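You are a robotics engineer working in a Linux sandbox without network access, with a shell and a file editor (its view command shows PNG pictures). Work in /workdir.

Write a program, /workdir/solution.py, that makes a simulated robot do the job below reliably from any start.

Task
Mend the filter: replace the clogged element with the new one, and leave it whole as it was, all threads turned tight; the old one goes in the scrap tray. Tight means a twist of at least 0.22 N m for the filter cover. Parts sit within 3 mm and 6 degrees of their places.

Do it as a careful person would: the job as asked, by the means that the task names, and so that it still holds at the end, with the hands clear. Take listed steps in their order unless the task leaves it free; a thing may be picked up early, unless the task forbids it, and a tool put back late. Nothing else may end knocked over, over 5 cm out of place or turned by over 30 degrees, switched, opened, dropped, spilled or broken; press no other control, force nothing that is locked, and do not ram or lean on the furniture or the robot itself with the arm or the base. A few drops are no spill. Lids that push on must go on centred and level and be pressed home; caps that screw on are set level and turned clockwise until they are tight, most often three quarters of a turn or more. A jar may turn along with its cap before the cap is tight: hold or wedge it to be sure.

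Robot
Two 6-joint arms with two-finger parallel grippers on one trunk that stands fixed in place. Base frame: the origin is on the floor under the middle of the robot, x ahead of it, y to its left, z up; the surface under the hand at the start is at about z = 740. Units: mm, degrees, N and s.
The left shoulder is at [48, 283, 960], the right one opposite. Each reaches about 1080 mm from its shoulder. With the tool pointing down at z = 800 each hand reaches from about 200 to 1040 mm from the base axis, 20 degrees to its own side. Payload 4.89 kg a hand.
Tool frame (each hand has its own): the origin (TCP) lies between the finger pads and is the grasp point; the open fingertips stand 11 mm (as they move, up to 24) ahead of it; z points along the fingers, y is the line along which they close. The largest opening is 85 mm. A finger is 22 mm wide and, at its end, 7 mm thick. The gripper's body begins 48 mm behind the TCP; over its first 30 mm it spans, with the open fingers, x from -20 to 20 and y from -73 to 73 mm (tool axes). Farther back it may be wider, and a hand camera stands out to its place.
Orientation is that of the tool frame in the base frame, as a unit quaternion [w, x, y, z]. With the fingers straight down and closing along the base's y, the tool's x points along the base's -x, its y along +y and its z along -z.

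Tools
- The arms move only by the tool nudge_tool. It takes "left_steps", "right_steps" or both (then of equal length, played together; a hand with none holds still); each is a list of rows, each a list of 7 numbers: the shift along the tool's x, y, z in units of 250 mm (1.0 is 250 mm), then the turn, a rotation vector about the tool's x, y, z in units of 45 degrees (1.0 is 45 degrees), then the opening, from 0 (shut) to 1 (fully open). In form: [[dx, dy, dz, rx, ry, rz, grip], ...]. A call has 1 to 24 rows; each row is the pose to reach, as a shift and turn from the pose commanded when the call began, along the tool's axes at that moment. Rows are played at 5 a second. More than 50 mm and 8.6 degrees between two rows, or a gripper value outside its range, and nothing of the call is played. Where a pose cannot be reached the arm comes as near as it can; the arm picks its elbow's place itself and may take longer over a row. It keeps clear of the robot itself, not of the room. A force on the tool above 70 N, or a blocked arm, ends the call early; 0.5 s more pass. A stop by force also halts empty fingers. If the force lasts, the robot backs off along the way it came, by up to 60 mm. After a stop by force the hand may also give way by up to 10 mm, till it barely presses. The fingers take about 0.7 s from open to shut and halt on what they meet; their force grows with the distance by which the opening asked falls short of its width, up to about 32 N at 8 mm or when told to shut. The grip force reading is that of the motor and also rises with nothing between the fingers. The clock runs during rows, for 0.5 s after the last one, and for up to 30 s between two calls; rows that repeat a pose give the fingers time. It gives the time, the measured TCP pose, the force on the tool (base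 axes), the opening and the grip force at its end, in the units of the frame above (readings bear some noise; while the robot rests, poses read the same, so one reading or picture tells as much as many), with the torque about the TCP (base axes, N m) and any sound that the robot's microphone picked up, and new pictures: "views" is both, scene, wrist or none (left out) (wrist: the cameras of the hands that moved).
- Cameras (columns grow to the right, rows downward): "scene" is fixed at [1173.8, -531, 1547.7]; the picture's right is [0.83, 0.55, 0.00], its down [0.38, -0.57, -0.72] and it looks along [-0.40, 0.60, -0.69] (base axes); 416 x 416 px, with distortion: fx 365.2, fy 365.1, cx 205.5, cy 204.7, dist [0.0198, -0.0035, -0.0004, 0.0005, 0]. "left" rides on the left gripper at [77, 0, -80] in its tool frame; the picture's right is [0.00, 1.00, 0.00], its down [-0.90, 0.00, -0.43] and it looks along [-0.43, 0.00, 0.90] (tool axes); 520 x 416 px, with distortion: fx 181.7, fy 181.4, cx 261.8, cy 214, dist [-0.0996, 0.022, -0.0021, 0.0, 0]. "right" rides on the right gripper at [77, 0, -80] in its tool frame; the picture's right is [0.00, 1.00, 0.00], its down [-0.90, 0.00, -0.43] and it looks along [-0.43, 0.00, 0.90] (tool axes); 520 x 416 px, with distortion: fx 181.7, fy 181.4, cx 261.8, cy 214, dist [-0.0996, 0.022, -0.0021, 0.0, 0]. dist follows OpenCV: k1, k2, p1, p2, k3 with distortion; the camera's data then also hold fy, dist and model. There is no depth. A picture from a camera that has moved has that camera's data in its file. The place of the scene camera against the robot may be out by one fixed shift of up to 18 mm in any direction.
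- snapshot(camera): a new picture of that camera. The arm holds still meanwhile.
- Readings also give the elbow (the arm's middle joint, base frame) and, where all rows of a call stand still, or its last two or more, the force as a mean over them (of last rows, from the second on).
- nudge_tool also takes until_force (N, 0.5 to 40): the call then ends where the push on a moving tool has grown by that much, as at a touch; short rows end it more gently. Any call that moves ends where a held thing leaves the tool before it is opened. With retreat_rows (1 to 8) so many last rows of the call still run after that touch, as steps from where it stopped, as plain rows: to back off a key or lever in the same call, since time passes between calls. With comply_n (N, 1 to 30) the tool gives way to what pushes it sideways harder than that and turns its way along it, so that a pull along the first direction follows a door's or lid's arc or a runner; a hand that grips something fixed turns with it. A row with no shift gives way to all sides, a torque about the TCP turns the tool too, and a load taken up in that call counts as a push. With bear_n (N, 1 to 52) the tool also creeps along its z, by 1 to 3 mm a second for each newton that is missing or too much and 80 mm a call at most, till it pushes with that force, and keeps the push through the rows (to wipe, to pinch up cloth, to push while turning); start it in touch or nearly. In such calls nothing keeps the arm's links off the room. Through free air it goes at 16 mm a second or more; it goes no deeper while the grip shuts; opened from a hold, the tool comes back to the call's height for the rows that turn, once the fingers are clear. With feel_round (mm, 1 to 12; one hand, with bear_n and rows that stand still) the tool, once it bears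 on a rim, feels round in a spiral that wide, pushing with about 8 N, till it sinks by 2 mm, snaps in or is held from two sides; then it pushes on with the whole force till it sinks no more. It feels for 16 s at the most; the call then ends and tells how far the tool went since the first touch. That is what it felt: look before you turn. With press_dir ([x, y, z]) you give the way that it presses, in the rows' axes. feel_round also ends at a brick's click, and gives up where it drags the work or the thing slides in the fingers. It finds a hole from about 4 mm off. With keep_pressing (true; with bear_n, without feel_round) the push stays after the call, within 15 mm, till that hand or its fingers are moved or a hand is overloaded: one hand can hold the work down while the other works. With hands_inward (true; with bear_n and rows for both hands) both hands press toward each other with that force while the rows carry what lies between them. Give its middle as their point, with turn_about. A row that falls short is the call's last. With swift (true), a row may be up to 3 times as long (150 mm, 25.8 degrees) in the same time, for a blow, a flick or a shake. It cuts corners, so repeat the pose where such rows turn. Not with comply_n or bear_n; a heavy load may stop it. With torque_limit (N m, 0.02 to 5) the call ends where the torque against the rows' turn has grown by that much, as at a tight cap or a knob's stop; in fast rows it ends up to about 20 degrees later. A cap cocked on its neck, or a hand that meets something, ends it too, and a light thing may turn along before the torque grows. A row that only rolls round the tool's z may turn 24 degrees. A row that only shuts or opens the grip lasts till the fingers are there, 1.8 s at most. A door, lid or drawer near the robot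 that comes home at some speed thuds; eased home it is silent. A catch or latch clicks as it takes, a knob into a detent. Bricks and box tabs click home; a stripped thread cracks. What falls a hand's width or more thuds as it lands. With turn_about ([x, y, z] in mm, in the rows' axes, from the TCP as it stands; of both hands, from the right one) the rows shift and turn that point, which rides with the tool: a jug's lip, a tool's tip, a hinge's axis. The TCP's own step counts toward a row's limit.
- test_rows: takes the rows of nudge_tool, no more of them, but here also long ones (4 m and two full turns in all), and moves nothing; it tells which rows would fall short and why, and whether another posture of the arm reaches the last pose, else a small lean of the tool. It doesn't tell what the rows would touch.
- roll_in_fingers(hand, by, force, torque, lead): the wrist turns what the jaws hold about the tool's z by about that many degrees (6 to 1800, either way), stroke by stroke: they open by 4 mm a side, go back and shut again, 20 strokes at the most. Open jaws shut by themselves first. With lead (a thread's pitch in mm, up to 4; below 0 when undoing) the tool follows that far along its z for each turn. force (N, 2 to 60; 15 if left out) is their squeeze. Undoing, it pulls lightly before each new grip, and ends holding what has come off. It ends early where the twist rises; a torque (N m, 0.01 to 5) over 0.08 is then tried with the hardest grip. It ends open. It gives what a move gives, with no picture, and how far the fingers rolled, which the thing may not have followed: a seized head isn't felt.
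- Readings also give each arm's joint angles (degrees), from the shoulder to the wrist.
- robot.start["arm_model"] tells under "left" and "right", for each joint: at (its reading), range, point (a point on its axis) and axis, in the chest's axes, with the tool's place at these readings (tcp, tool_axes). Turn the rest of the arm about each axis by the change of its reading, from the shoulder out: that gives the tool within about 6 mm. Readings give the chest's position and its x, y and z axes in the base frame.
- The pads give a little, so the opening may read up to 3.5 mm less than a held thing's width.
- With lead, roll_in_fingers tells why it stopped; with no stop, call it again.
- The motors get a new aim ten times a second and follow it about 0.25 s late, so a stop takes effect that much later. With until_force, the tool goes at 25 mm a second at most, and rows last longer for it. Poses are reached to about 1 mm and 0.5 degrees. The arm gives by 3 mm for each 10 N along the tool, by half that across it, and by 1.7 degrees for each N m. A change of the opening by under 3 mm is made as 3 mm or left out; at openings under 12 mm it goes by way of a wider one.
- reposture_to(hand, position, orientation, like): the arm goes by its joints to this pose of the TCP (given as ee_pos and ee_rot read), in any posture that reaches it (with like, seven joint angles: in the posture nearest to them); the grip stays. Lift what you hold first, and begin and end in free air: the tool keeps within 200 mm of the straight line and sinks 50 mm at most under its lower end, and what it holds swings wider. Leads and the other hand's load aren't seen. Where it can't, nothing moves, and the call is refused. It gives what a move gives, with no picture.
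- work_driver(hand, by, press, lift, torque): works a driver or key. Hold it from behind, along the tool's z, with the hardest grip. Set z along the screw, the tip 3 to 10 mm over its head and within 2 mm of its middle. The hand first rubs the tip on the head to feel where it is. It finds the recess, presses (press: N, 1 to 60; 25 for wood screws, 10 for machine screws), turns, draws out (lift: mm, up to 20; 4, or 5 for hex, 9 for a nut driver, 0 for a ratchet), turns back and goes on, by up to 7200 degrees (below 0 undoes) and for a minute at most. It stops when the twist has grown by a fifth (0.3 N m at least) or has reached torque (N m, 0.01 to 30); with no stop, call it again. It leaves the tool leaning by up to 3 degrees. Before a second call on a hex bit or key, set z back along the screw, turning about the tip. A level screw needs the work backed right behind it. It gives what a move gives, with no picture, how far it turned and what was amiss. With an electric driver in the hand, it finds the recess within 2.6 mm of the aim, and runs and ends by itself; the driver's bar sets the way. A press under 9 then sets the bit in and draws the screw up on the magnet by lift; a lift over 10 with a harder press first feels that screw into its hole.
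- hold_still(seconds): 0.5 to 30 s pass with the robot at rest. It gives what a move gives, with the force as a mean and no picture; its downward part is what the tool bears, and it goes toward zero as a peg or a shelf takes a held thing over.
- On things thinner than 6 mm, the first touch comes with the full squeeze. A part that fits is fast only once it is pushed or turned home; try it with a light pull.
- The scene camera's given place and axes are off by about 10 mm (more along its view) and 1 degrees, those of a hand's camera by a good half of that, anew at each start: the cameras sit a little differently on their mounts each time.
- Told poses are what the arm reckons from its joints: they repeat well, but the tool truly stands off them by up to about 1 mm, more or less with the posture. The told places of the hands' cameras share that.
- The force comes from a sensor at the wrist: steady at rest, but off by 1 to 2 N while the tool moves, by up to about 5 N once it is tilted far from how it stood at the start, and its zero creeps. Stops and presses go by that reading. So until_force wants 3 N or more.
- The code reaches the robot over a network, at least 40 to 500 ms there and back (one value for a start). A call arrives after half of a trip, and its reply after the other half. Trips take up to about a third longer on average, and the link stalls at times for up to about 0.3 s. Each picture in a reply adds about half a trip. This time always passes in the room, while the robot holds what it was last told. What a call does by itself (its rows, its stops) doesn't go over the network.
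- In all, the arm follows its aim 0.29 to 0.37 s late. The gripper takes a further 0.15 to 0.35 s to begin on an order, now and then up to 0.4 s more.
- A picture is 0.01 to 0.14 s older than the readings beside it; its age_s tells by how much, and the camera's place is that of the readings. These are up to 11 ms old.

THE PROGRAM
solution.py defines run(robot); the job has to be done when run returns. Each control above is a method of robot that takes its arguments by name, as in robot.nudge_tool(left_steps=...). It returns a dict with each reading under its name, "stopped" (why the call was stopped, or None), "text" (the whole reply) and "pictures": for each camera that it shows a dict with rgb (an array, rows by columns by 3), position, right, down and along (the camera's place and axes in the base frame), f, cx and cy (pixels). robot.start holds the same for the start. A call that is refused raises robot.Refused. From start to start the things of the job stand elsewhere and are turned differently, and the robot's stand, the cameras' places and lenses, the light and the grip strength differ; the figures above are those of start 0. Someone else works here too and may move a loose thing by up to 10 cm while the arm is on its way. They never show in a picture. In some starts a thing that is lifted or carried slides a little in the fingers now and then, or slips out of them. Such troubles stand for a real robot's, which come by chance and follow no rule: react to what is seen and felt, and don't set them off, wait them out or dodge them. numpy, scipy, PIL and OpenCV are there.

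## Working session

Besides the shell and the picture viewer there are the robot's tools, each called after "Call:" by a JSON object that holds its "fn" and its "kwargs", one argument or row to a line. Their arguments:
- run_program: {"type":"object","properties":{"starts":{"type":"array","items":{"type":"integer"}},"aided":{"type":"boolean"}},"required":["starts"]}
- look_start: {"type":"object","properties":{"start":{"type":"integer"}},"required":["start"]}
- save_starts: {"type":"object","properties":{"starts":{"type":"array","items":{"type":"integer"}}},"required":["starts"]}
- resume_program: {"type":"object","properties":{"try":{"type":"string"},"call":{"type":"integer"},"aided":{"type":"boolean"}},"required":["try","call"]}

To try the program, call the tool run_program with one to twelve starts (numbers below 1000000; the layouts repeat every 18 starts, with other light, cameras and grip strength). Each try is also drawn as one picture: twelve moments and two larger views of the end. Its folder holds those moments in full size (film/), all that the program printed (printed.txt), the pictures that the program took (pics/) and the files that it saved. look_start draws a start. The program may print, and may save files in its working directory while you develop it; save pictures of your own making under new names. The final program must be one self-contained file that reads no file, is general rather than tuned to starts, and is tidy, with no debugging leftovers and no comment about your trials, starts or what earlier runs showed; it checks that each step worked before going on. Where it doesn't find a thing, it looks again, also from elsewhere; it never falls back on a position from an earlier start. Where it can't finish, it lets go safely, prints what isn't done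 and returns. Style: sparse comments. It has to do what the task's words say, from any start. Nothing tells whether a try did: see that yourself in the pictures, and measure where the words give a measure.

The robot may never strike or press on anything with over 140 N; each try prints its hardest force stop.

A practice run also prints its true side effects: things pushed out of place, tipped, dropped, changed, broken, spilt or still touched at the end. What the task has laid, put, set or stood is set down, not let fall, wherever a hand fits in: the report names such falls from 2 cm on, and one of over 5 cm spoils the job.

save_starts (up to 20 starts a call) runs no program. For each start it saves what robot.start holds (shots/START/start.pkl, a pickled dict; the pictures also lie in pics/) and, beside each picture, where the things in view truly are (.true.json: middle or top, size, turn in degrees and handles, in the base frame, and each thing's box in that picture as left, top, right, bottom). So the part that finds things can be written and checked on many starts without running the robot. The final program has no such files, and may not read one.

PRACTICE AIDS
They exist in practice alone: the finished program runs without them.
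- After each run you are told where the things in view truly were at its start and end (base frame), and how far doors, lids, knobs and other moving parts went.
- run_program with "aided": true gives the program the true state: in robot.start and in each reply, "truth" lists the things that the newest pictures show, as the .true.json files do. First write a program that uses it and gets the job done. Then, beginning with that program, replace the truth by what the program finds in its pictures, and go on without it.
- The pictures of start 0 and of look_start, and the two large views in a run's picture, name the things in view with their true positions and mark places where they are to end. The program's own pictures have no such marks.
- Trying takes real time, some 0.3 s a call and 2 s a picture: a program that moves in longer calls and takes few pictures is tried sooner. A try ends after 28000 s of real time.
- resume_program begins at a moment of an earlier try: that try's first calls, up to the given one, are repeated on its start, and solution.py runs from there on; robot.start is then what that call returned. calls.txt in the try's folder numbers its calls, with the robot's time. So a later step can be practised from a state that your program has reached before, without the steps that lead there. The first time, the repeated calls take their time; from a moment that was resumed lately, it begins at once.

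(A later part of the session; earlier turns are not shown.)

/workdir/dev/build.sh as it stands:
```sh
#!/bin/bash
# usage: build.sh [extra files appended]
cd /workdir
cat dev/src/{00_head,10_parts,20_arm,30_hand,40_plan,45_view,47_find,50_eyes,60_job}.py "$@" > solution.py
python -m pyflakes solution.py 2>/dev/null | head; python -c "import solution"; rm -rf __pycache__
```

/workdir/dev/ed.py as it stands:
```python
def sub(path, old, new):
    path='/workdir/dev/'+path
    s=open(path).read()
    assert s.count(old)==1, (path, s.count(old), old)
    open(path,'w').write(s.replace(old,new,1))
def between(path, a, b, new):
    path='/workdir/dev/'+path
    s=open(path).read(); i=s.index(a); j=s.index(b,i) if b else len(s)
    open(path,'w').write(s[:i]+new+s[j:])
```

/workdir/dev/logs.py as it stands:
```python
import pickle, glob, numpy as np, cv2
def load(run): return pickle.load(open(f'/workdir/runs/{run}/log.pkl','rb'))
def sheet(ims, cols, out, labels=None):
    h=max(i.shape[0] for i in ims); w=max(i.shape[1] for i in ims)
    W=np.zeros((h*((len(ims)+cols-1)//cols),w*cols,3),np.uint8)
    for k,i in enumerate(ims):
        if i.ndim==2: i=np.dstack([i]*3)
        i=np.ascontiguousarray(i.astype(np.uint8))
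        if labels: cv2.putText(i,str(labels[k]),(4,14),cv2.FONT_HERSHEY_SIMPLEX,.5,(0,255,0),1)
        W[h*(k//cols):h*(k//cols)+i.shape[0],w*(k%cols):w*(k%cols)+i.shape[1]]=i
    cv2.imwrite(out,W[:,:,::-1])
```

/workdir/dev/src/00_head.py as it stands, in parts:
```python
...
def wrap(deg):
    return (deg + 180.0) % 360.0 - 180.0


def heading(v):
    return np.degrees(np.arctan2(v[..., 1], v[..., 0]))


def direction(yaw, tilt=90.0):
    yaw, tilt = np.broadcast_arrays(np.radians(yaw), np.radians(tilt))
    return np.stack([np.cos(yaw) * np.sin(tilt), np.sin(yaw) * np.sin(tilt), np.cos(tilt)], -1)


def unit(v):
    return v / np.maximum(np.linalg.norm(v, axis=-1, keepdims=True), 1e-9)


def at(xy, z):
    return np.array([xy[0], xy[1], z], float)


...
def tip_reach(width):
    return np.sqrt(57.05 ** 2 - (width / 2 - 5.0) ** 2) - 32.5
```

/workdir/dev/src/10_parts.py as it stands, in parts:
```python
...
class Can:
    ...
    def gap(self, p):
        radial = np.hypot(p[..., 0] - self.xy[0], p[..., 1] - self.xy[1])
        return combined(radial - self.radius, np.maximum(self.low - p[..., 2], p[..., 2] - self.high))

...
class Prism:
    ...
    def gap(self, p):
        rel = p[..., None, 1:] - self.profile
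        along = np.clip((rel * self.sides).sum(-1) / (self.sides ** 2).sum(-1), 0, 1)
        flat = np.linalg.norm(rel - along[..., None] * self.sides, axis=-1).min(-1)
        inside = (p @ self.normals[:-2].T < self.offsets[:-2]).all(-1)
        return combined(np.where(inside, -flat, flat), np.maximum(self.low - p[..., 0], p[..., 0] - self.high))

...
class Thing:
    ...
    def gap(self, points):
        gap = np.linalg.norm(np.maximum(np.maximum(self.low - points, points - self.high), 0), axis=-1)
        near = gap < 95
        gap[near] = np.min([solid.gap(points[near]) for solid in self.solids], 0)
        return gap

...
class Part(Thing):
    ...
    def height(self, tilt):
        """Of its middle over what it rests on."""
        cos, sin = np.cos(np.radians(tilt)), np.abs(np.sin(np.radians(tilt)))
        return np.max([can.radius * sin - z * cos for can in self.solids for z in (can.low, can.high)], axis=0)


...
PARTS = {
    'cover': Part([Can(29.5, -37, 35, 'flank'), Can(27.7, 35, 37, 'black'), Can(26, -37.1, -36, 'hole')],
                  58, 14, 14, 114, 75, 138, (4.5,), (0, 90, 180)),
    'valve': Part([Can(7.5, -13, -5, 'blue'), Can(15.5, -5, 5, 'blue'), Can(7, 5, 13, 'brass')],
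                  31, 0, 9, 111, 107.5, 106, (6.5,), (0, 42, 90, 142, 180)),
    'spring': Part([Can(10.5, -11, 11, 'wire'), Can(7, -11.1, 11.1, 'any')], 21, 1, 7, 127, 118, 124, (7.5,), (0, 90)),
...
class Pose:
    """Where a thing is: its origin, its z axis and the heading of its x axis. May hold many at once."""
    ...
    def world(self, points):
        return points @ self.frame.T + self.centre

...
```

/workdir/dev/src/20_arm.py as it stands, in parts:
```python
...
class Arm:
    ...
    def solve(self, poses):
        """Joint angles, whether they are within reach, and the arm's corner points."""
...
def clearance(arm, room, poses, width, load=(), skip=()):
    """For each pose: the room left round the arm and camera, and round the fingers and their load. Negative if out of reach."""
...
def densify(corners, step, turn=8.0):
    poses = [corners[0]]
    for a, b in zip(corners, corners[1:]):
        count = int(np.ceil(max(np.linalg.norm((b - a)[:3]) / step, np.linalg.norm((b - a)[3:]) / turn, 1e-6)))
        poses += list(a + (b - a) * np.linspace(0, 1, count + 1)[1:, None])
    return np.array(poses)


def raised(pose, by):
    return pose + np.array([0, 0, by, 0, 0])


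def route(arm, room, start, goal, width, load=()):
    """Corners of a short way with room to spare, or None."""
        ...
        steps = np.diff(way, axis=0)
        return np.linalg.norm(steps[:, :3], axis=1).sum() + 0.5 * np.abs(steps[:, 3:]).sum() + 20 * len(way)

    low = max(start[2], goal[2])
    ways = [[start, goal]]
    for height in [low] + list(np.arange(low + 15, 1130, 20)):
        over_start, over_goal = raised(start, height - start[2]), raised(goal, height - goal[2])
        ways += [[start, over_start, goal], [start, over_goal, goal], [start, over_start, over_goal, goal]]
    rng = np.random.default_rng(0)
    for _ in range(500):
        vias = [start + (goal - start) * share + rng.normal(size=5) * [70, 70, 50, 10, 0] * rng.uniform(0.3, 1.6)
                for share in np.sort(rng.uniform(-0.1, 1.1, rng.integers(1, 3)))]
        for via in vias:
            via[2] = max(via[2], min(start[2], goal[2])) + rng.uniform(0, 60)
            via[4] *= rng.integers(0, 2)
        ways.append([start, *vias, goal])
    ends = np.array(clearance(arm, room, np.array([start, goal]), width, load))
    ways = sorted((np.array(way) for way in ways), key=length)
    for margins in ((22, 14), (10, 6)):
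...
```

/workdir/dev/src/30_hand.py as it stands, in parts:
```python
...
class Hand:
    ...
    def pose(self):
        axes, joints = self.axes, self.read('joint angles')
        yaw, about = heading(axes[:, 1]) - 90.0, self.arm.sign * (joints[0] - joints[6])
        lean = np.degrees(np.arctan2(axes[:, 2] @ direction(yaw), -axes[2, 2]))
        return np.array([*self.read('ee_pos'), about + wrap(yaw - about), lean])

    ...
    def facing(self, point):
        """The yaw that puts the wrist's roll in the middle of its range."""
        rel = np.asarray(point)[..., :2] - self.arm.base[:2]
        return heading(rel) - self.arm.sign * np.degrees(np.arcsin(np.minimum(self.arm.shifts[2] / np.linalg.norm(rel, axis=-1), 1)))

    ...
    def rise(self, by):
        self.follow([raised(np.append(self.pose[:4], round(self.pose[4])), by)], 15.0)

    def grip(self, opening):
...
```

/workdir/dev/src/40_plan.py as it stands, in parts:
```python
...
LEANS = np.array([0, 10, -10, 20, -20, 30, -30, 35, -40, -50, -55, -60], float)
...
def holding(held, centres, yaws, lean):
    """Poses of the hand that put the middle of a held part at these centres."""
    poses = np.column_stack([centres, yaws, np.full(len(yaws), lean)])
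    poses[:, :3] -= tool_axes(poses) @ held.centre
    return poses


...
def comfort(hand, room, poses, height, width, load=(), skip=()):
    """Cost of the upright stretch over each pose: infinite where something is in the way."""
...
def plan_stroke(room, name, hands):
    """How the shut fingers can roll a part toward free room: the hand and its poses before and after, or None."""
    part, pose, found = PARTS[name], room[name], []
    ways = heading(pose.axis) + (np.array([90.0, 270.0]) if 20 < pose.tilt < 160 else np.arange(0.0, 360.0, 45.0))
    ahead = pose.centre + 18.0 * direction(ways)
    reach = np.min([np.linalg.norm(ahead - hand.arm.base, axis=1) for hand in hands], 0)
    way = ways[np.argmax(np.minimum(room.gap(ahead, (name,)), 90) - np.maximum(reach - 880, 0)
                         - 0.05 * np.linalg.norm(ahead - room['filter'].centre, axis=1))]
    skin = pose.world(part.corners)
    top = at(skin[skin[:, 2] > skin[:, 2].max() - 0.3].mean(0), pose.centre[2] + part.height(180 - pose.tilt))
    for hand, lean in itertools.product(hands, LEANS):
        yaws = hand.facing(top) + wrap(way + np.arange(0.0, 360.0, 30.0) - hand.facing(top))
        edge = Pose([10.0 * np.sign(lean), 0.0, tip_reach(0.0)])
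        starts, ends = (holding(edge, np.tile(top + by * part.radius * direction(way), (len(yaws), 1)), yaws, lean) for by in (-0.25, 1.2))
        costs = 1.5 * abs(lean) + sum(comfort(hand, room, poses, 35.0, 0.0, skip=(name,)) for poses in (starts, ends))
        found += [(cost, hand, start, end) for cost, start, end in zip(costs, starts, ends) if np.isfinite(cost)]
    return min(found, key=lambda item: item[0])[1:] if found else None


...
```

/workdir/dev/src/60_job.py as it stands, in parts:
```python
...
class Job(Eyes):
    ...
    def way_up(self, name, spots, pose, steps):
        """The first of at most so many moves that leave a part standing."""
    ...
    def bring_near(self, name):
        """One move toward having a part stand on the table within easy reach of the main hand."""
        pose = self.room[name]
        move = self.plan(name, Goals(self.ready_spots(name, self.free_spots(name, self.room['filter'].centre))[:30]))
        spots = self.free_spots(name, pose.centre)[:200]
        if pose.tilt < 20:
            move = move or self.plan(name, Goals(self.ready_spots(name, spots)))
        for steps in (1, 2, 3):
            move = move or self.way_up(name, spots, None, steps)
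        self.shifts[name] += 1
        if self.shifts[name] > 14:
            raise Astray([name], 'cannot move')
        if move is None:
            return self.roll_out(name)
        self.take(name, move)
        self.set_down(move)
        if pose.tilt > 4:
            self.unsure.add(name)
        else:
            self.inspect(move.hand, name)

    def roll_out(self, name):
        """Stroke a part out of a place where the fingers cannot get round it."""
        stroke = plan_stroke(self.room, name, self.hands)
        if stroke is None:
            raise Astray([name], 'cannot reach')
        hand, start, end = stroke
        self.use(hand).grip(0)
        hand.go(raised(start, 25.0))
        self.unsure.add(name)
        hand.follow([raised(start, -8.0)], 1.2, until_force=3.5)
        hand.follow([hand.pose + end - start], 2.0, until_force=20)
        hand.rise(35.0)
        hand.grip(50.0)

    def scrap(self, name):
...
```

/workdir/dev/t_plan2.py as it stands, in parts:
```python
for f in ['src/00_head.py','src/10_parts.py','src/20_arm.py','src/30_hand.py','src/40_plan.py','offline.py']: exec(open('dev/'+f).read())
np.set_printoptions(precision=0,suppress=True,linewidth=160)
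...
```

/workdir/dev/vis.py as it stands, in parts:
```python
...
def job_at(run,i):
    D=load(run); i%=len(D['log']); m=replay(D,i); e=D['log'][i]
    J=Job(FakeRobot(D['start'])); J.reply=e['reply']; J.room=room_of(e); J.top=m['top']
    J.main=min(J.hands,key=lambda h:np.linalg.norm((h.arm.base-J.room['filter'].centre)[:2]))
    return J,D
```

```bash
cd /workdir/dev; python - <<'E'
from ed import *
sub('src/60_job.py', """        for steps in (1, 2, 3):
            move = move or self.way_up(name, spots, None, steps)
        self.shifts[name] += 1
        if self.shifts[name] > 14:
""", """        either_end = pose.tilt > 45 and 180 not in PARTS[name].rests
        for steps, end in itertools.product((1, 2, 3), (1, -1) if either_end else (1,)):
            if move is None:
                self.room[name] = Pose(pose.centre, end * pose.axis)
                move = self.way_up(name, spots, None, steps)
        self.shifts[name] += 1
        if self.shifts[name] > 20:
""")
sub('src/40_plan.py', """    for hand, lean in itertools.product(hands, LEANS):
        yaws = hand.facing(top) + wrap(way + np.arange(0.0, 360.0, 30.0) - hand.facing(top))
""", """    for hand, lean in itertools.product(hands, [*LEANS, 42.0, 50.0, 56.0]):
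        yaws = hand.facing(top) + wrap(way + np.arange(0.0, 360.0, 15.0) - hand.facing(top))
""")
E
cat > t_111.py <<'E'
from vis import *
import time
J,D=job_at('038_start111',-1); R=J.room
print({n:(p.centre,p.tilt) for n,p in R.items()})
s=plan_stroke(R,'cover',J.hands)
print(s and (s[0].side,s[1],s[2]))
E
python t_111.py; ./build.sh dev/trace.py; tail -30 /workdir/runs/038_start111/trace.txt | cut -c1-170
```

```text
{'leaflet': (array([716.81, 176.06, 740.  ]), np.float64(0.0)), 'carton': (array([530., 520., 740.]), np.float64(0.0)), 'filter': (array([869.64,  59.87, 740.  ]), np.float64(0.0)), 'tray': (array([ 860.15, -190.15,  740.  ]), np.float64(0.0)), 'cover': (array([1079.48,  285.34,  769.5 ]), np.float64(90.0)), 'old element': (array([ 860.22, -190.23,  784.1 ]), np.float64(1.9090959104164224e-06)), 'new element': (array([868.78,  59.76, 806.35]), np.float64(0.0)), 'valve': (array([868.67,  59.73, 851.86]), np.float64(0.0)), 'spring': (array([868.69,  59.68, 867.1 ]), np.float64(0.0))}
None
 1292   bring_near spring
 1292     take spring left pick [817.9 432.7 764.9  98.  -55. ] place [887.8 218.2 772.5 -35.1  35. ] tilt 0.0 cost 276
 1314       look #95 left [817.8 432.4 798.6  98.1 -55.2]
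 1314         confirm spring: spring: [820.9 411.2 750.5] t90 h93 off [-0.1  0.2 -0.5] true t90 q 0.76 1.09
 1326         note_grip spring: held [ 1.  -0.5 25.8] pitch -35.1 w 21.2 true [ 1.5 -0.8 25.7] t90
 1327     set_down  left pick [817.9 432.7 764.9  98.  -55. ] place [887.8 218.2 772.5 -35.1  35. ] tilt 0.0 cost 276
 1348 examine spring
 1357   look #96 left [ 899.5  210.2  941.8 -125.     0.3]
 1363   look #97 left [898.9 209.9 941.1  -5.3   0.4]
 1363   spot spring: [898.6 209.2 750.5] t90 h64 off [-0.4 -0.8 -0.5] true t0 0.57 1.15
 1363   spot spring: [899.7 210.7 750.5] t90 h-98 off [ 0.7  0.7 -0.5] true t0 0.58 1.03
 1373   look #98 left [ 898.5  210.   817.8 -125.     0.1]
 1379   look #99 left [899.  210.5 816.7  -5.5   0.2]
 1385   look #100 left [898.9 210.3 817.2 114.7  -0.2]
 1385   spring: [898.7 210.3 751.1] t0 off [-0.3  0.3  0.1] true t0
 1385 install spring
 1385   take spring left pick [898.7 210.3 769.4  -5.1   0. ] place [868.7  59.7 885.4 -15.3   0. ] tilt 0.0 cost 2
 1393     look #101 left [898.8 210.5 801.3  -4.8  -0.2]
 1393       confirm spring: spring: [898.7 210.6 751.1] t0 off [-0.3  0.6  0.1] true t0 q 0.67 1.12
 1406       note_grip spring: held [-0.1 -0.5 18.2] pitch 0.2 w 22.4 true [-0.5 -0.8 18.3] t0
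 1418   insert  left pick [898.7 210.3 769.4  -5.1   0. ] place [868.7  59.7 885.4 -15.3   0. ] tilt 0.0 cost 2
 1433       sink : True at [868.9  60.3 890.1 -15.4  -0.1] f [ 1.1 -0.3 -0. ]
 1439 check 
 1446   look #102 left [ 858.2   49.9  931.8 -135.4  -14.8]
 1452   look #103 left [855.3  63.5 932.4 -15.5  15. ]
 1452     confirm valve: valve: [869.2  59.6 851.1] t0 off [ 0.2 -0.4  0.1] true t0 q 0.96 0.35 rider 0.47
 1452 install cover
 1452   bring_near cover
 1452     roll_out cover
 1452       !! Astray cannot reach the cover [855.3  63.5 932.4 -15.5  15. ]
```

```bash
cd /workdir/dev; cat > t_111.py <<'E'
from vis import *
import time
J,D=job_at('038_start111',-1); R=J.room; room=R; name='cover'; hands=J.hands
part, pose = PARTS[name], room[name]
print(pose.axis, heading(pose.axis), R['leaflet'].yaw, [h.arm.base for h in hands])
ways = heading(pose.axis) + np.array([90.0, 270.0])
ahead = pose.centre + 18.0 * direction(ways)
reach = np.min([np.linalg.norm(ahead - hand.arm.base, axis=1) for hand in hands], 0)
print(ways, reach, room.gap(ahead,(name,)))
way = ways[np.argmax(np.minimum(room.gap(ahead, (name,)), 90) - np.maximum(reach - 880, 0) - 0.05 * np.linalg.norm(ahead - room['filter'].centre, axis=1))]
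skin = pose.world(part.corners)
top = at(skin[skin[:, 2] > skin[:, 2].max() - 0.3].mean(0), pose.centre[2] + part.height(180 - pose.tilt))
print(way, top)
for hand in hands:
  for lean in (35,42,50,56,62,-50,-55,-60):
    yaws = hand.facing(top) + wrap(way + np.arange(0.0, 360.0, 15.0) - hand.facing(top))
    edge = Pose([10.0 * np.sign(lean), 0.0, tip_reach(0.0)])
    starts, ends = (holding(edge, np.tile(top + by * part.radius * direction(way), (len(yaws), 1)), yaws, lean) for by in (-0.25, 1.2))
    a=np.array(clearance(hand.arm,room,starts,0.0,skip=(name,))); b=np.array(clearance(hand.arm,room,ends,0.0,skip=(name,))); c=np.array(clearance(hand.arm,room,raised(starts,35),0.0,skip=(name,)))
    for i in np.flatnonzero(a[0]>-90): print(hand.side,lean,round(yaws[i]-hand.facing(top)),a[:,i],b[:,i],c[:,i], hand.arm.solve(starts[i:i+1])[0][0])
E
python t_111.py
```

```text
[-0.26 -0.96  0.  ] -105.33738488799595 103.08997985227852 [array([ 60.1, 420. , 960.2]), array([  60.1, -420. ,  960.2])]
[-15.34 164.66] [1063.31 1028.24] [215.39 196.6 ]
164.66261511200406 [1079.74  286.3   799.  ]
left 35 -30 [-35.02 147.01] [  9.87 136.14] [-26.44 161.75] [ -4.55  80.7   17.48 128.05  70.85 -29.74]
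left 35 -15 [-15.78 140.67] [ 20.14 126.36] [ -3.75 155.94] [ -2.37  78.04  23.87 135.61  79.95 -14.66]
left 35 0 [-10.01 119.99] [ 20.3  121.31] [  1.04 131.02] [  0.05  78.51  23.16 136.68  89.83  -0.24]
left 35 15 [-14.14  90.7 ] [10.91 95.89] [-99. -99.] [  2.46  82.49  14.62 130.9   99.72  14.16]
left 42 -45 [-50.77 157.86] [ 10.4  151.39] [-42.62 170.7 ] [ -7.6   82.58  16.1  127.17  57.73 -44.54]
left 42 -30 [-18.36 144.15] [ 14.68 135.54] [ -2.36 157.98] [ -5.54  76.91  29.65 142.68  66.91 -28.26]
left 42 -15 [ -0.6  134.75] [ 25.79 122.64] [ 16.31 149.36] [ -2.9   75.13  34.34 150.    77.91 -13.76]
left 42 0 [  5.22 116.44] [ 26.38 114.52] [ 21.21 124.15] [  0.04  75.6   33.64 151.24  89.8   -0.22]
left 42 15 [-3.56 84.71] [17.51 91.57] [ 8.91 94.45] [  2.97  78.5   27.25 146.39 101.69  13.29]
left 50 -45 [-46.06 158.25] [  6.83 153.86] [-30.45 169.6 ] [ -9.    80.5   25.72 141.02  51.51 -41.85]
left 50 -30 [-16.78 141.38] [  9.24 135.21] [  2.54 153.85] [ -6.6   76.25  36.62 156.48  62.59 -25.79]
left 50 -15 [  0.87 128.65] [ 20.72 118.98] [ 18.42 142.1 ] [ -3.48  74.66  40.98 164.08  75.69 -12.36]
left 50 0 [  7.91 115.  ] [ 21.75 107.41] [  3.43 118.43] [  0.03  75.14  40.24 165.38  89.77  -0.2 ]
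left 50 15 [-10.01  81.73] [11.61 89.64] [ 4.37 86.17] [  3.52  77.9   34.02 160.47 103.83  11.92]
left 50 30 [-41.43  82.69] [-11.04  83.34] [-32.05  93.59] [  6.57  84.52  19.09 147.48 116.92  25.22]
left 56 -45 [-50.14 158.69] [ -0.75 155.68] [-33.86 168.77] [ -9.94  81.3   28.51 149.98  47.04 -38.9 ]
left 56 -30 [-24.69 139.71] [  2.28 135.2 ] [ -4.01 150.92] [ -7.33  77.25  39.08 165.9   59.56 -23.35]
left 56 -15 [ -6.03 124.64] [ 10.85 116.72] [ 14.13 136.93] [ -3.88  75.59  43.59 173.64  74.16 -11.03]
left 56 0 [  2.63 114.81] [ 11.59 102.7 ] [ -0.65 115.85] [  0.02  76.05  42.84 174.89  89.74  -0.18]
left 56 15 [-16.41  81.13] [ 0.25 89.32] [-5.1  82.49] [  3.9   78.91  36.34 169.82 105.3   10.63]
left 56 30 [-49.48  73.15] [-23.47  74.23] [-38.95  82.03] [  7.26  85.61  21.13 156.59 119.87  22.79]
left 62 -45 [-56.08 159.27] [-12.93 157.45] [-44.33 167.93] [-10.78  83.61  28.42 158.38  42.86 -34.96]
left 62 -30 [-38.15 138.43] [  0.94 135.4 ] [-17.36 148.18] [ -7.98  79.31  39.52 174.7   56.81 -20.36]
left 62 -15 [-17.86 121.24] [ 14.96 114.94] [  3.32 132.1 ] [ -4.24  77.41  44.48 182.45  72.79  -9.48]
left 62 0 [ -6.82 110.53] [ 3.99 98.64] [ 12.32 114.88] [  0.02  77.82  43.75 183.58  89.72  -0.15]
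left 62 15 [-22.15  81.25] [-11.28  89.38] [-16.58  81.29] [  4.24  80.89  36.73 178.29 106.62   9.13]
left 62 30 [-55.9   65.93] [-43.82  67.02] [-48.45  86.47] [  7.88  88.38  19.82 164.35 122.55  19.84]
left -50 165 [  0.87 128.65] [ 20.72 118.98] [ 18.42 142.1 ] [ -3.48  74.66  40.98 164.08  75.69 167.64]
left -50 -165 [-10.01 123.12] [ 11.61 102.7 ] [  4.37 137.05] [   3.52   77.9    34.02  160.47  103.83 -168.08]
left -50 -150 [-41.43 125.64] [-11.04 105.94] [-32.05 140.21] [   6.57   84.52   19.09  147.48  116.92 -154.78]
left -50 135 [-46.06 158.25] [  6.83 153.86] [-30.45 169.6 ] [ -9.    80.5   25.72 141.02  51.51 138.15]
left -50 150 [-16.78 141.38] [  9.24 135.21] [  2.54 153.85] [ -6.6   76.25  36.62 156.48  62.59 154.21]
left -55 165 [ -4.49 125.27] [ 12.82 117.07] [ 15.13 137.77] [ -3.82  75.37  43.28 172.1   74.41 168.73]
left -55 -165 [-15.41 116.76] [ 2.45 96.94] [ -3.27 129.98] [   3.84   78.67   36.09  168.32  105.06 -169.14]
left -55 -150 [-47.95 118.31] [-21.71  99.21] [-37.64 132.18] [   7.15   85.31   21.03  155.17  119.4  -156.77]
left -55 135 [-49.13 158.61] [  0.77 155.38] [-32.71 168.91] [ -9.79  81.06  28.24 148.53  47.77 140.54]
left -55 150 [-22.92 139.97] [  0.86 135.18] [ -2.41 151.39] [ -7.21  77.01  38.81 164.37  60.05 156.21]
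left -60 165 [-13.49 122.3 ] [  1.23 115.48] [  7.73 133.67] [ -4.13  76.71  44.37 179.6   73.23 169.98]
left -60 -165 [-20.33 110.9 ] [-8.02 91.67] [-12.88 123.18] [   4.13   80.13   36.81  175.56  106.2  -170.34]
left -60 -150 [-54.24 111.51] [-36.07  92.96] [-44.95 124.44] [   7.68   87.27   20.65  161.92  121.69 -159.12]
left -60 135 [-54.39 159.06] [ -7.15 156.87] [-40.31 168.21] [-10.52  82.67  28.78 155.64  44.22 143.6 ]
left -60 150 [-33.22 138.81] [  5.3  135.31] [-12.26 149.06] [ -7.77  78.51  39.59 171.83  57.69 158.58]
```

```bash
cd /workdir/dev; python - <<'E'
from ed import *
sub('src/40_plan.py', """    for hand, lean in itertools.product(hands, [*LEANS, 42.0, 50.0, 56.0]):
""", """    for hand, lean, first in itertools.product(hands, [*LEANS, 42.0, 46.0, 50.0], (-0.25, 0.1)):
""")
sub('src/40_plan.py', """for by in (-0.25, 1.2))
        costs = 1.5 * abs(lean) + sum(comfort(hand, room, poses, 35.0, 0.0, skip=(name,)) for poses in (starts, ends))
""", """for by in (first, 1.2))
        costs = 1.5 * abs(lean) + 200 * first + sum(comfort(hand, room, poses, 25.0, 0.0, skip=(name,)) for poses in (starts, ends))
""")
sub('src/60_job.py', """        hand.rise(35.0)
        hand.grip(50.0)
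""", """        hand.rise(25.0)
        hand.grip(50.0)
""")
E
cat > t_111.py <<'E'
from vis import *
import time
J,D=job_at('038_start111',-1); R=J.room
t=time.time()
s=plan_stroke(R,'cover',J.hands)
print(s and (s[0].side,s[1],s[2]), time.time()-t)
if s:
    h=s[0]; print(route(h.arm,R,h.pose,raised(s[1],25.),0.))
E
python t_111.py
```

```text
('left', array([1076.3 ,  284.41,  823.09,   -0.34,   46.  ]), array([1035.05,  295.73,  823.09,   -0.34,   46.  ])) 0.22095417976379395
None
```

```bash
cd /workdir/dev; cat >> t_111.py <<'E'
g=raised(s[1],25.)
print(h.pose, clearance(h.arm,R,g,0.))
for d in (0,20,40,70,100,150,200):
    print(d,[ '%5.0f'%clearance(h.arm,R,g+np.array([-d,0,u,0,0]),0.)[0][0] for u in (0,15,30,60,100,150)], [ '%5.0f'%clearance(h.arm,R,g+np.array([-d,0,u,0,-20]),0.)[0][0] for u in (0,15,30,60,100,150)])
E
python t_111.py
```

```text
('left', array([1076.3 ,  284.41,  823.09,   -0.34,   46.  ]), array([1035.05,  295.73,  823.09,   -0.34,   46.  ])) 0.21709609031677246
None
[855.3   63.5  932.4  -15.5   15.04] (array([20.73]), array([24.5]))
0 ['   21', '    5', '    4', '   19', '   35', '   50'] ['  -99', '  -99', '  -99', '  -99', '  -99', '  -99']
20 ['   15', '   24', '   32', '   47', '   51', '   73'] ['    7', '   10', '   13', '   15', '  -99', '  -99']
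40 ['   39', '   47', '   51', '   49', '   52', '   76'] ['   14', '   19', '   25', '   33', '   39', '   33']
70 ['   49', '   50', '   51', '   51', '   51', '   65'] ['   49', '   49', '   50', '   65', '   90', '   98']
100 ['   47', '   48', '   58', '   48', '   50', '   50'] ['   47', '   51', '   49', '   65', '   96', '  136']
150 ['   37', '   42', '   48', '   49', '   62', '   48'] ['   59', '   58', '   56', '   49', '   75', '   96']
200 ['   -7', '    0', '    7', '   20', '   38', '   50'] ['   50', '   56', '   53', '   49', '   69', '   94']
```

```bash
cd /workdir/dev; python - <<'E'
from ed import *
sub('src/20_arm.py', """    rng = np.random.default_rng(0)
    for _ in range(500):
""", """    for pull in (50.0, 100.0):
        drawn_in = [end + [*pull * unit(arm.base[:2] - end[:2]), pull, 0, 0] for end in (start, goal)]
        ways += [[start, drawn_in[0], goal], [start, drawn_in[1], goal], [start, *drawn_in, goal]]
    rng = np.random.default_rng(0)
    for _ in range(500):
""")
E
python t_111.py | head -8; ./build.sh dev/trace.py
```

```text
('left', array([1076.3 ,  284.41,  823.09,   -0.34,   46.  ]), array([1035.05,  295.73,  823.09,   -0.34,   46.  ])) 0.2175920009613037
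None
[855.3   63.5  932.4  -15.5   15.04] (array([20.73]), array([24.5]))
0 ['   21', '    5', '    4', '   19', '   35', '   50'] ['  -99', '  -99', '  -99', '  -99', '  -99', '  -99']
20 ['   15', '   24', '   32', '   47', '   51', '   73'] ['    7', '   10', '   13', '   15', '  -99', '  -99']
40 ['   39', '   47', '   51', '   49', '   52', '   76'] ['   14', '   19', '   25', '   33', '   39', '   33']
70 ['   49', '   50', '   51', '   51', '   51', '   65'] ['   49', '   49', '   50', '   65', '   90', '   98']
100 ['   47', '   48', '   58', '   48', '   50', '   50'] ['   47', '   51', '   49', '   65', '   96', '  136']
```

```bash
cd /workdir/dev; cat > t_111.py <<'E'
from vis import *
import time
J,D=job_at('038_start111',-1); R=J.room
s=plan_stroke(R,'cover',J.hands)
h=s[0]; g=raised(s[1],25.); arm=h.arm
start=h.pose
for pull in (50.,100.):
    via=g+[*pull*unit(arm.base[:2]-g[:2]),pull,0,0]
    P=densify(np.array([start,via,g]),12.,6.)
    c=np.array(clearance(arm,R,P,0.))
    print(np.column_stack([P,c.T]))
E
python t_111.py
```

```text
[[ 855.3    63.5   932.4   -15.5    15.04   54.95   29.  ]
 [ 862.44   72.98  930.97  -14.87   16.33   50.48   26.64]
 [ 869.59   82.46  929.54  -14.24   17.62   56.34   25.81]
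 [ 876.73   91.94  928.11  -13.6    18.91   62.33   28.29]
 [ 883.87  101.42  926.68  -12.97   20.2    66.23   34.61]
 [ 891.02  110.9   925.25  -12.34   21.49   60.76   43.4 ]
 [ 898.16  120.38  923.82  -11.71   22.78   55.19   52.9 ]
 [ 905.3   129.86  922.39  -11.08   24.07   49.53   62.25]
 [ 912.45  139.34  920.96  -10.45   25.36   48.02   72.38]
 [ 919.59  148.82  919.54   -9.81   26.65   48.56   82.18]
 [ 926.73  158.3   918.11   -9.18   27.94   49.81   89.48]
 [ 933.88  167.78  916.68   -8.55   29.23   48.33   70.74]
 [ 941.02  177.26  915.25   -7.92   30.52   50.44   78.58]
 [ 948.16  186.74  913.82   -7.29   31.81   48.34   86.48]
 [ 955.31  196.22  912.39   -6.66   33.1    50.52   93.52]
 [ 962.45  205.7   910.96   -6.02   34.39   55.63   92.83]
 [ 969.59  215.18  909.53   -5.39   35.68   50.08   98.72]
 [ 976.74  224.66  908.1    -4.76   36.97   55.76  104.71]
 [ 983.88  234.15  906.67   -4.13   38.26   50.64   97.52]
 [ 991.02  243.63  905.24   -3.5    39.55   48.05   92.52]
 [ 998.17  253.11  903.81   -2.86   40.84   50.37   93.4 ]
 [1005.31  262.59  902.38   -2.23   42.13   48.28   92.38]
 [1012.45  272.07  900.95   -1.6    43.42   52.98   88.32]
 [1019.6   281.55  899.52   -0.97   44.71   50.99   85.13]
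 [1026.74  291.03  898.09   -0.34   46.     49.79   82.1 ]
 [1035.    289.92  889.76   -0.34   46.     50.65   71.42]
 [1043.26  288.82  881.43   -0.34   46.     50.18   61.  ]
 [1051.52  287.72  873.09   -0.34   46.     35.65   50.94]
 [1059.78  286.62  864.76   -0.34   46.     20.47   41.4 ]
 [1068.04  285.52  856.43   -0.34   46.      4.5    32.61]
 [1076.3   284.41  848.09   -0.34   46.     20.73   24.5 ]]
[[ 855.3    63.5   932.4   -15.5    15.04   54.95   29.  ]
 [ 860.6    73.68  933.08  -14.84   16.39   49.56   29.01]
 [ 865.9    83.86  933.76  -14.18   17.73   54.33   30.54]
 [ 871.2    94.04  934.45  -13.52   19.08   59.11   34.61]
 [ 876.5   104.22  935.13  -12.86   20.42   63.89   41.25]
 [ 881.8   114.4   935.81  -12.2    21.77   68.69   49.65]
 [ 887.09  124.58  936.49  -11.54   23.12   66.77   59.15]
 [ 892.39  134.76  937.18  -10.89   24.46   63.01   69.32]
 [ 897.69  144.94  937.86  -10.23   25.81   59.15   79.3 ]
 [ 902.99  155.12  938.54   -9.57   27.16   55.19   89.38]
 [ 908.29  165.3   939.22   -8.91   28.5    51.14   93.63]
 [ 913.59  175.48  939.91   -8.25   29.85   47.01   78.3 ]
 [ 918.89  185.66  940.59   -7.59   31.19   48.58   83.76]
 [ 924.19  195.84  941.27   -6.93   32.54   49.64   64.53]
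 [ 929.49  206.02  941.95   -6.27   33.89   49.17   70.85]
 [ 934.79  216.2   942.64   -5.61   35.23   52.91   77.24]
 [ 940.09  226.38  943.32   -4.95   36.58   48.9    83.7 ]
 [ 945.39  236.56  944.     -4.29   37.92   51.13   90.24]
 [ 950.68  246.74  944.68   -3.63   39.27   49.13   96.85]
 [ 955.98  256.92  945.37   -2.97   40.62   47.39  103.53]
 [ 961.28  267.1   946.05   -2.32   41.96   59.71  110.3 ]
 [ 966.58  277.28  946.73   -1.66   43.31   57.53  117.14]
 [ 971.88  287.46  947.41   -1.     44.65   55.71  124.06]
 [ 977.18  297.64  948.09   -0.34   46.     54.26  131.07]
 [ 985.44  296.54  939.76   -0.34   46.     58.57  127.41]
 [ 993.7   295.44  931.43   -0.34   46.     49.52  116.47]
 [1001.96  294.33  923.09   -0.34   46.     49.76  105.71]
 [1010.22  293.23  914.76   -0.34   46.     47.96   95.17]
 [1018.48  292.13  906.43   -0.34   46.     48.83   92.97]
 [1026.74  291.03  898.09   -0.34   46.     49.79   82.1 ]
 [1035.    289.92  889.76   -0.34   46.     50.65   71.42]
 [1043.26  288.82  881.43   -0.34   46.     50.18   61.  ]
 [1051.52  287.72  873.09   -0.34   46.     35.65   50.94]
 [1059.78  286.62  864.76   -0.34   46.     20.47   41.4 ]
 [1068.04  285.52  856.43   -0.34   46.      4.5    32.61]
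 [1076.3   284.41  848.09   -0.34   46.     20.73   24.5 ]]
```

```bash
cd /workdir/dev; python - <<'E'
from ed import *
sub('src/10_parts.py', "near = gap < 95\n", "near = gap < 130\n")
E
cat > t_111.py <<'E'
from vis import *
import time
J,D=job_at('038_start111',-1); R=J.room
t=time.time()
s=plan_stroke(R,'cover',J.hands)
print(s and (s[0].side,s[1],s[2]), time.time()-t)
if s:
    h=s[0]; print(route(h.arm,R,h.pose,raised(s[1],25.),0.))
E
python t_111.py; ./build.sh dev/trace.py; grep -n "" /workdir/runs/038_start111/calls.txt | tail -8
```

```text
('left', array([1076.3 ,  284.41,  823.09,   -0.34,   46.  ]), array([1035.05,  295.73,  823.09,   -0.34,   46.  ])) 0.2433791160583496
[[ 855.3    63.5   932.4   -15.5    15.04]
 [1076.3   284.41  848.09   -0.34   46.  ]]
621:621 1444.5 s nudge_tool
622:622 1445.9 s hold_still
623:623 1446.3 s snapshot
624:624 1450.8 s nudge_tool
625:625 1452.3 s hold_still
626:626 1452.7 s snapshot
627:627 1464.2 s nudge_tool
628:628 1465.5 s nudge_tool
```

```bash
cd /workdir/dev; python - <<'E'
from ed import *
sub('src/20_arm.py', """    for pull in (50.0, 100.0):
        drawn_in = [end + [*pull * unit(arm.base[:2] - end[:2]), pull, 0, 0] for end in (start, goal)]
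        ways += [[start, drawn_in[0], goal], [start, drawn_in[1], goal], [start, *drawn_in, goal]]
""", "")
E
python t_111.py; ./build.sh; cp ../solution.py /workdir/dev/clean_v1.py; wc -l ../solution.py; awk 'length>150' ../solution.py | wc -l
```

```text
('left', array([1076.3 ,  284.41,  823.09,   -0.34,   46.  ]), array([1035.05,  295.73,  823.09,   -0.34,   46.  ])) 0.24818992614746094
[[ 855.3    63.5   932.4   -15.5    15.04]
 [1076.3   284.41  848.09   -0.34   46.  ]]
1840 ../solution.py
0
```

```bash
cd /workdir/dev; ./build.sh dev/trace.py
```

```text
(no output)
```

Call:
{"fn": "run_program", "kwargs": {
  "starts": [111,121,122,123,124,125],
  "aided": true
}}

```text
start 111: the program ran to its end; ended at 917 s after 402 calls; force stops 0; side effects: none; picture: runs/039_start111/film.png
truly, at the start (base frame, mm): new element middle [1000.0, 140.0, 780.0], turned -19.0 degrees; filter cover middle [870.0, 60.0, 848.0], turned 90.0 degrees; scrap tray top [860.0, -190.0, 744.0], turned 92.0 degrees; leaflet middle [622.0, 156.0, 873.0], turned 104.0 degrees; wipes carton middle [530.0, 530.0, 795.0], turned 84.0 degrees; scrap tray middle [860.0, -190.0, 756.0], turned 92.0 degrees
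truly, at the end (base frame, mm): filter cover middle [870.0, 60.0, 848.0], turned 96.0 degrees; clogged element middle [855.0, -190.0, 784.0], turned 90.0 degrees; scrap tray top [860.0, -190.0, 744.0], turned 92.0 degrees; wipes carton middle [530.0, 530.0, 795.0], turned 84.0 degrees
pics 45 cpu 27 []

start 121: the program ran to its end; ended at 914 s after 382 calls; force stops 0; side effects: none; picture: runs/039_start121/film.png
truly, at the start (base frame, mm): new element middle [904.0, 234.0, 780.0], turned -88.0 degrees; filter cover middle [870.0, 60.0, 848.0], turned 90.0 degrees; scrap tray top [860.0, -190.0, 744.0], turned 92.0 degrees; leaflet middle [602.0, 60.0, 873.0], turned 89.0 degrees; wipes carton middle [530.0, 530.0, 795.0], turned 84.0 degrees
truly, at the end (base frame, mm): filter cover middle [870.0, 60.0, 848.0], turned 13.0 degrees; clogged element middle [859.0, -186.0, 784.0], turned 90.0 degrees; scrap tray top [860.0, -190.0, 744.0], turned 92.0 degrees; wipes carton middle [530.0, 530.0, 795.0], turned 84.0 degrees
pics 42 cpu 25 []

start 122: the program ran to its end; ended at 849 s after 412 calls; force stops 0; side effects: none; picture: runs/039_start122/film.png
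truly, at the start (base frame, mm): new element middle [934.0, 174.0, 780.0], turned 160.0 degrees; filter cover middle [870.0, 60.0, 848.0], turned 90.0 degrees; scrap tray top [860.0, -190.0, 744.0], turned 92.0 degrees; leaflet middle [612.0, 113.0, 873.0], turned 74.0 degrees; scrap tray middle [860.0, -190.0, 756.0], turned 92.0 degrees; wipes carton middle [530.0, 530.0, 795.0], turned 84.0 degrees
truly, at the end (base frame, mm): filter cover middle [870.0, 60.0, 848.0], turned 103.0 degrees; clogged element middle [857.0, -190.0, 784.0], turned 74.0 degrees; scrap tray top [860.0, -190.0, 744.0], turned 92.0 degrees
pics 50 cpu 31 [' Dropped  [870.1  60.7 933.6 -15.4   0.1]']

start 123: the program ran to its end; ended at 935 s after 476 calls; force stops 0; side effects: none; picture: runs/039_start123/film.png
truly, at the start (base frame, mm): new element middle [906.0, -53.0, 780.0], turned 119.0 degrees; filter cover middle [770.0, -40.0, 848.0], turned 90.0 degrees; scrap tray top [760.0, -290.0, 744.0], turned 92.0 degrees; leaflet middle [502.0, -90.0, 873.0], turned 103.0 degrees; scrap tray middle [760.0, -290.0, 756.0], turned 92.0 degrees; wipes carton middle [430.0, 430.0, 795.0], turned 84.0 degrees
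truly, at the end (base frame, mm): new element middle [769.0, -40.0, 806.0], turned 119.0 degrees; filter cover middle [770.0, -40.0, 848.0], turned 97.0 degrees; clogged element middle [758.0, -290.0, 784.0], turned 89.0 degrees; scrap tray top [760.0, -290.0, 744.0], turned 92.0 degrees
pics 63 cpu 45 [' Dropped  [769.5 -39.6 939.6  18.6  -0.3]', ' Changed  [769.9 -39.  915.8  48.5   0.4]']

start 124: the program ran to its end; ended at 763 s after 373 calls; force stops 0; side effects: none; picture: runs/039_start124/film.png
truly, at the start (base frame, mm): new element middle [918.0, 177.0, 780.0], turned -9.0 degrees; filter cover middle [820.0, 10.0, 848.0], turned 90.0 degrees; scrap tray top [810.0, -240.0, 744.0], turned 92.0 degrees; leaflet middle [528.0, -80.0, 873.0], turned 91.0 degrees; wipes carton middle [480.0, 480.0, 795.0], turned 84.0 degrees; scrap tray middle [810.0, -240.0, 756.0], turned 92.0 degrees
truly, at the end (base frame, mm): filter cover middle [820.0, 10.0, 848.0], turned 98.0 degrees; clogged element middle [807.0, -240.0, 784.0], turned 89.0 degrees; scrap tray top [810.0, -240.0, 744.0], turned 92.0 degrees; wipes carton middle [480.0, 480.0, 795.0], turned 84.0 degrees
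pics 42 cpu 27 []

start 125: the program ran to its end; ended at 1793 s after 874 calls; force stops 0; side effects: none; picture: runs/039_start125/film.png
truly, at the start (base frame, mm): new element middle [812.0, 352.0, 780.0], turned -100.0 degrees; filter cover middle [870.0, 110.0, 848.0], turned 90.0 degrees; scrap tray top [860.0, -140.0, 744.0], turned 92.0 degrees; leaflet middle [641.0, 170.0, 873.0], turned 89.0 degrees; wipes carton middle [530.0, 580.0, 795.0], turned 84.0 degrees; scrap tray middle [860.0, -140.0, 756.0], turned 92.0 degrees
truly, at the end (base frame, mm): filter cover middle [870.0, 110.0, 848.0], turned 136.0 degrees; clogged element middle [855.0, -139.0, 784.0], turned 94.0 degrees; scrap tray top [860.0, -140.0, 744.0], turned 92.0 degrees; wipes carton middle [530.0, 580.0, 795.0], turned 84.0 degrees
pics 139 cpu 110 [' Dropped  [934.7 277.5 903.2 -11.1  -0. ]', ' Bumped the left hand met something [980.  272.6 835.7 -26.1', ' Bumped the left hand met something [994.3 282.7 835.8 -45.7', ' Bumped the left hand met something [984.3 281.9 836.5 -21.6', ' Bumped the left hand met something [1024.8  299.5  833.4  -', ' Bumped the left hand met something [1016.5  295.9  835.6  -', ' Bumped the left hand met something [948.7 315.6 834.9  73.4', ' Changed  [839.2 364.1 806.2  89.2 -49.9]']
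```

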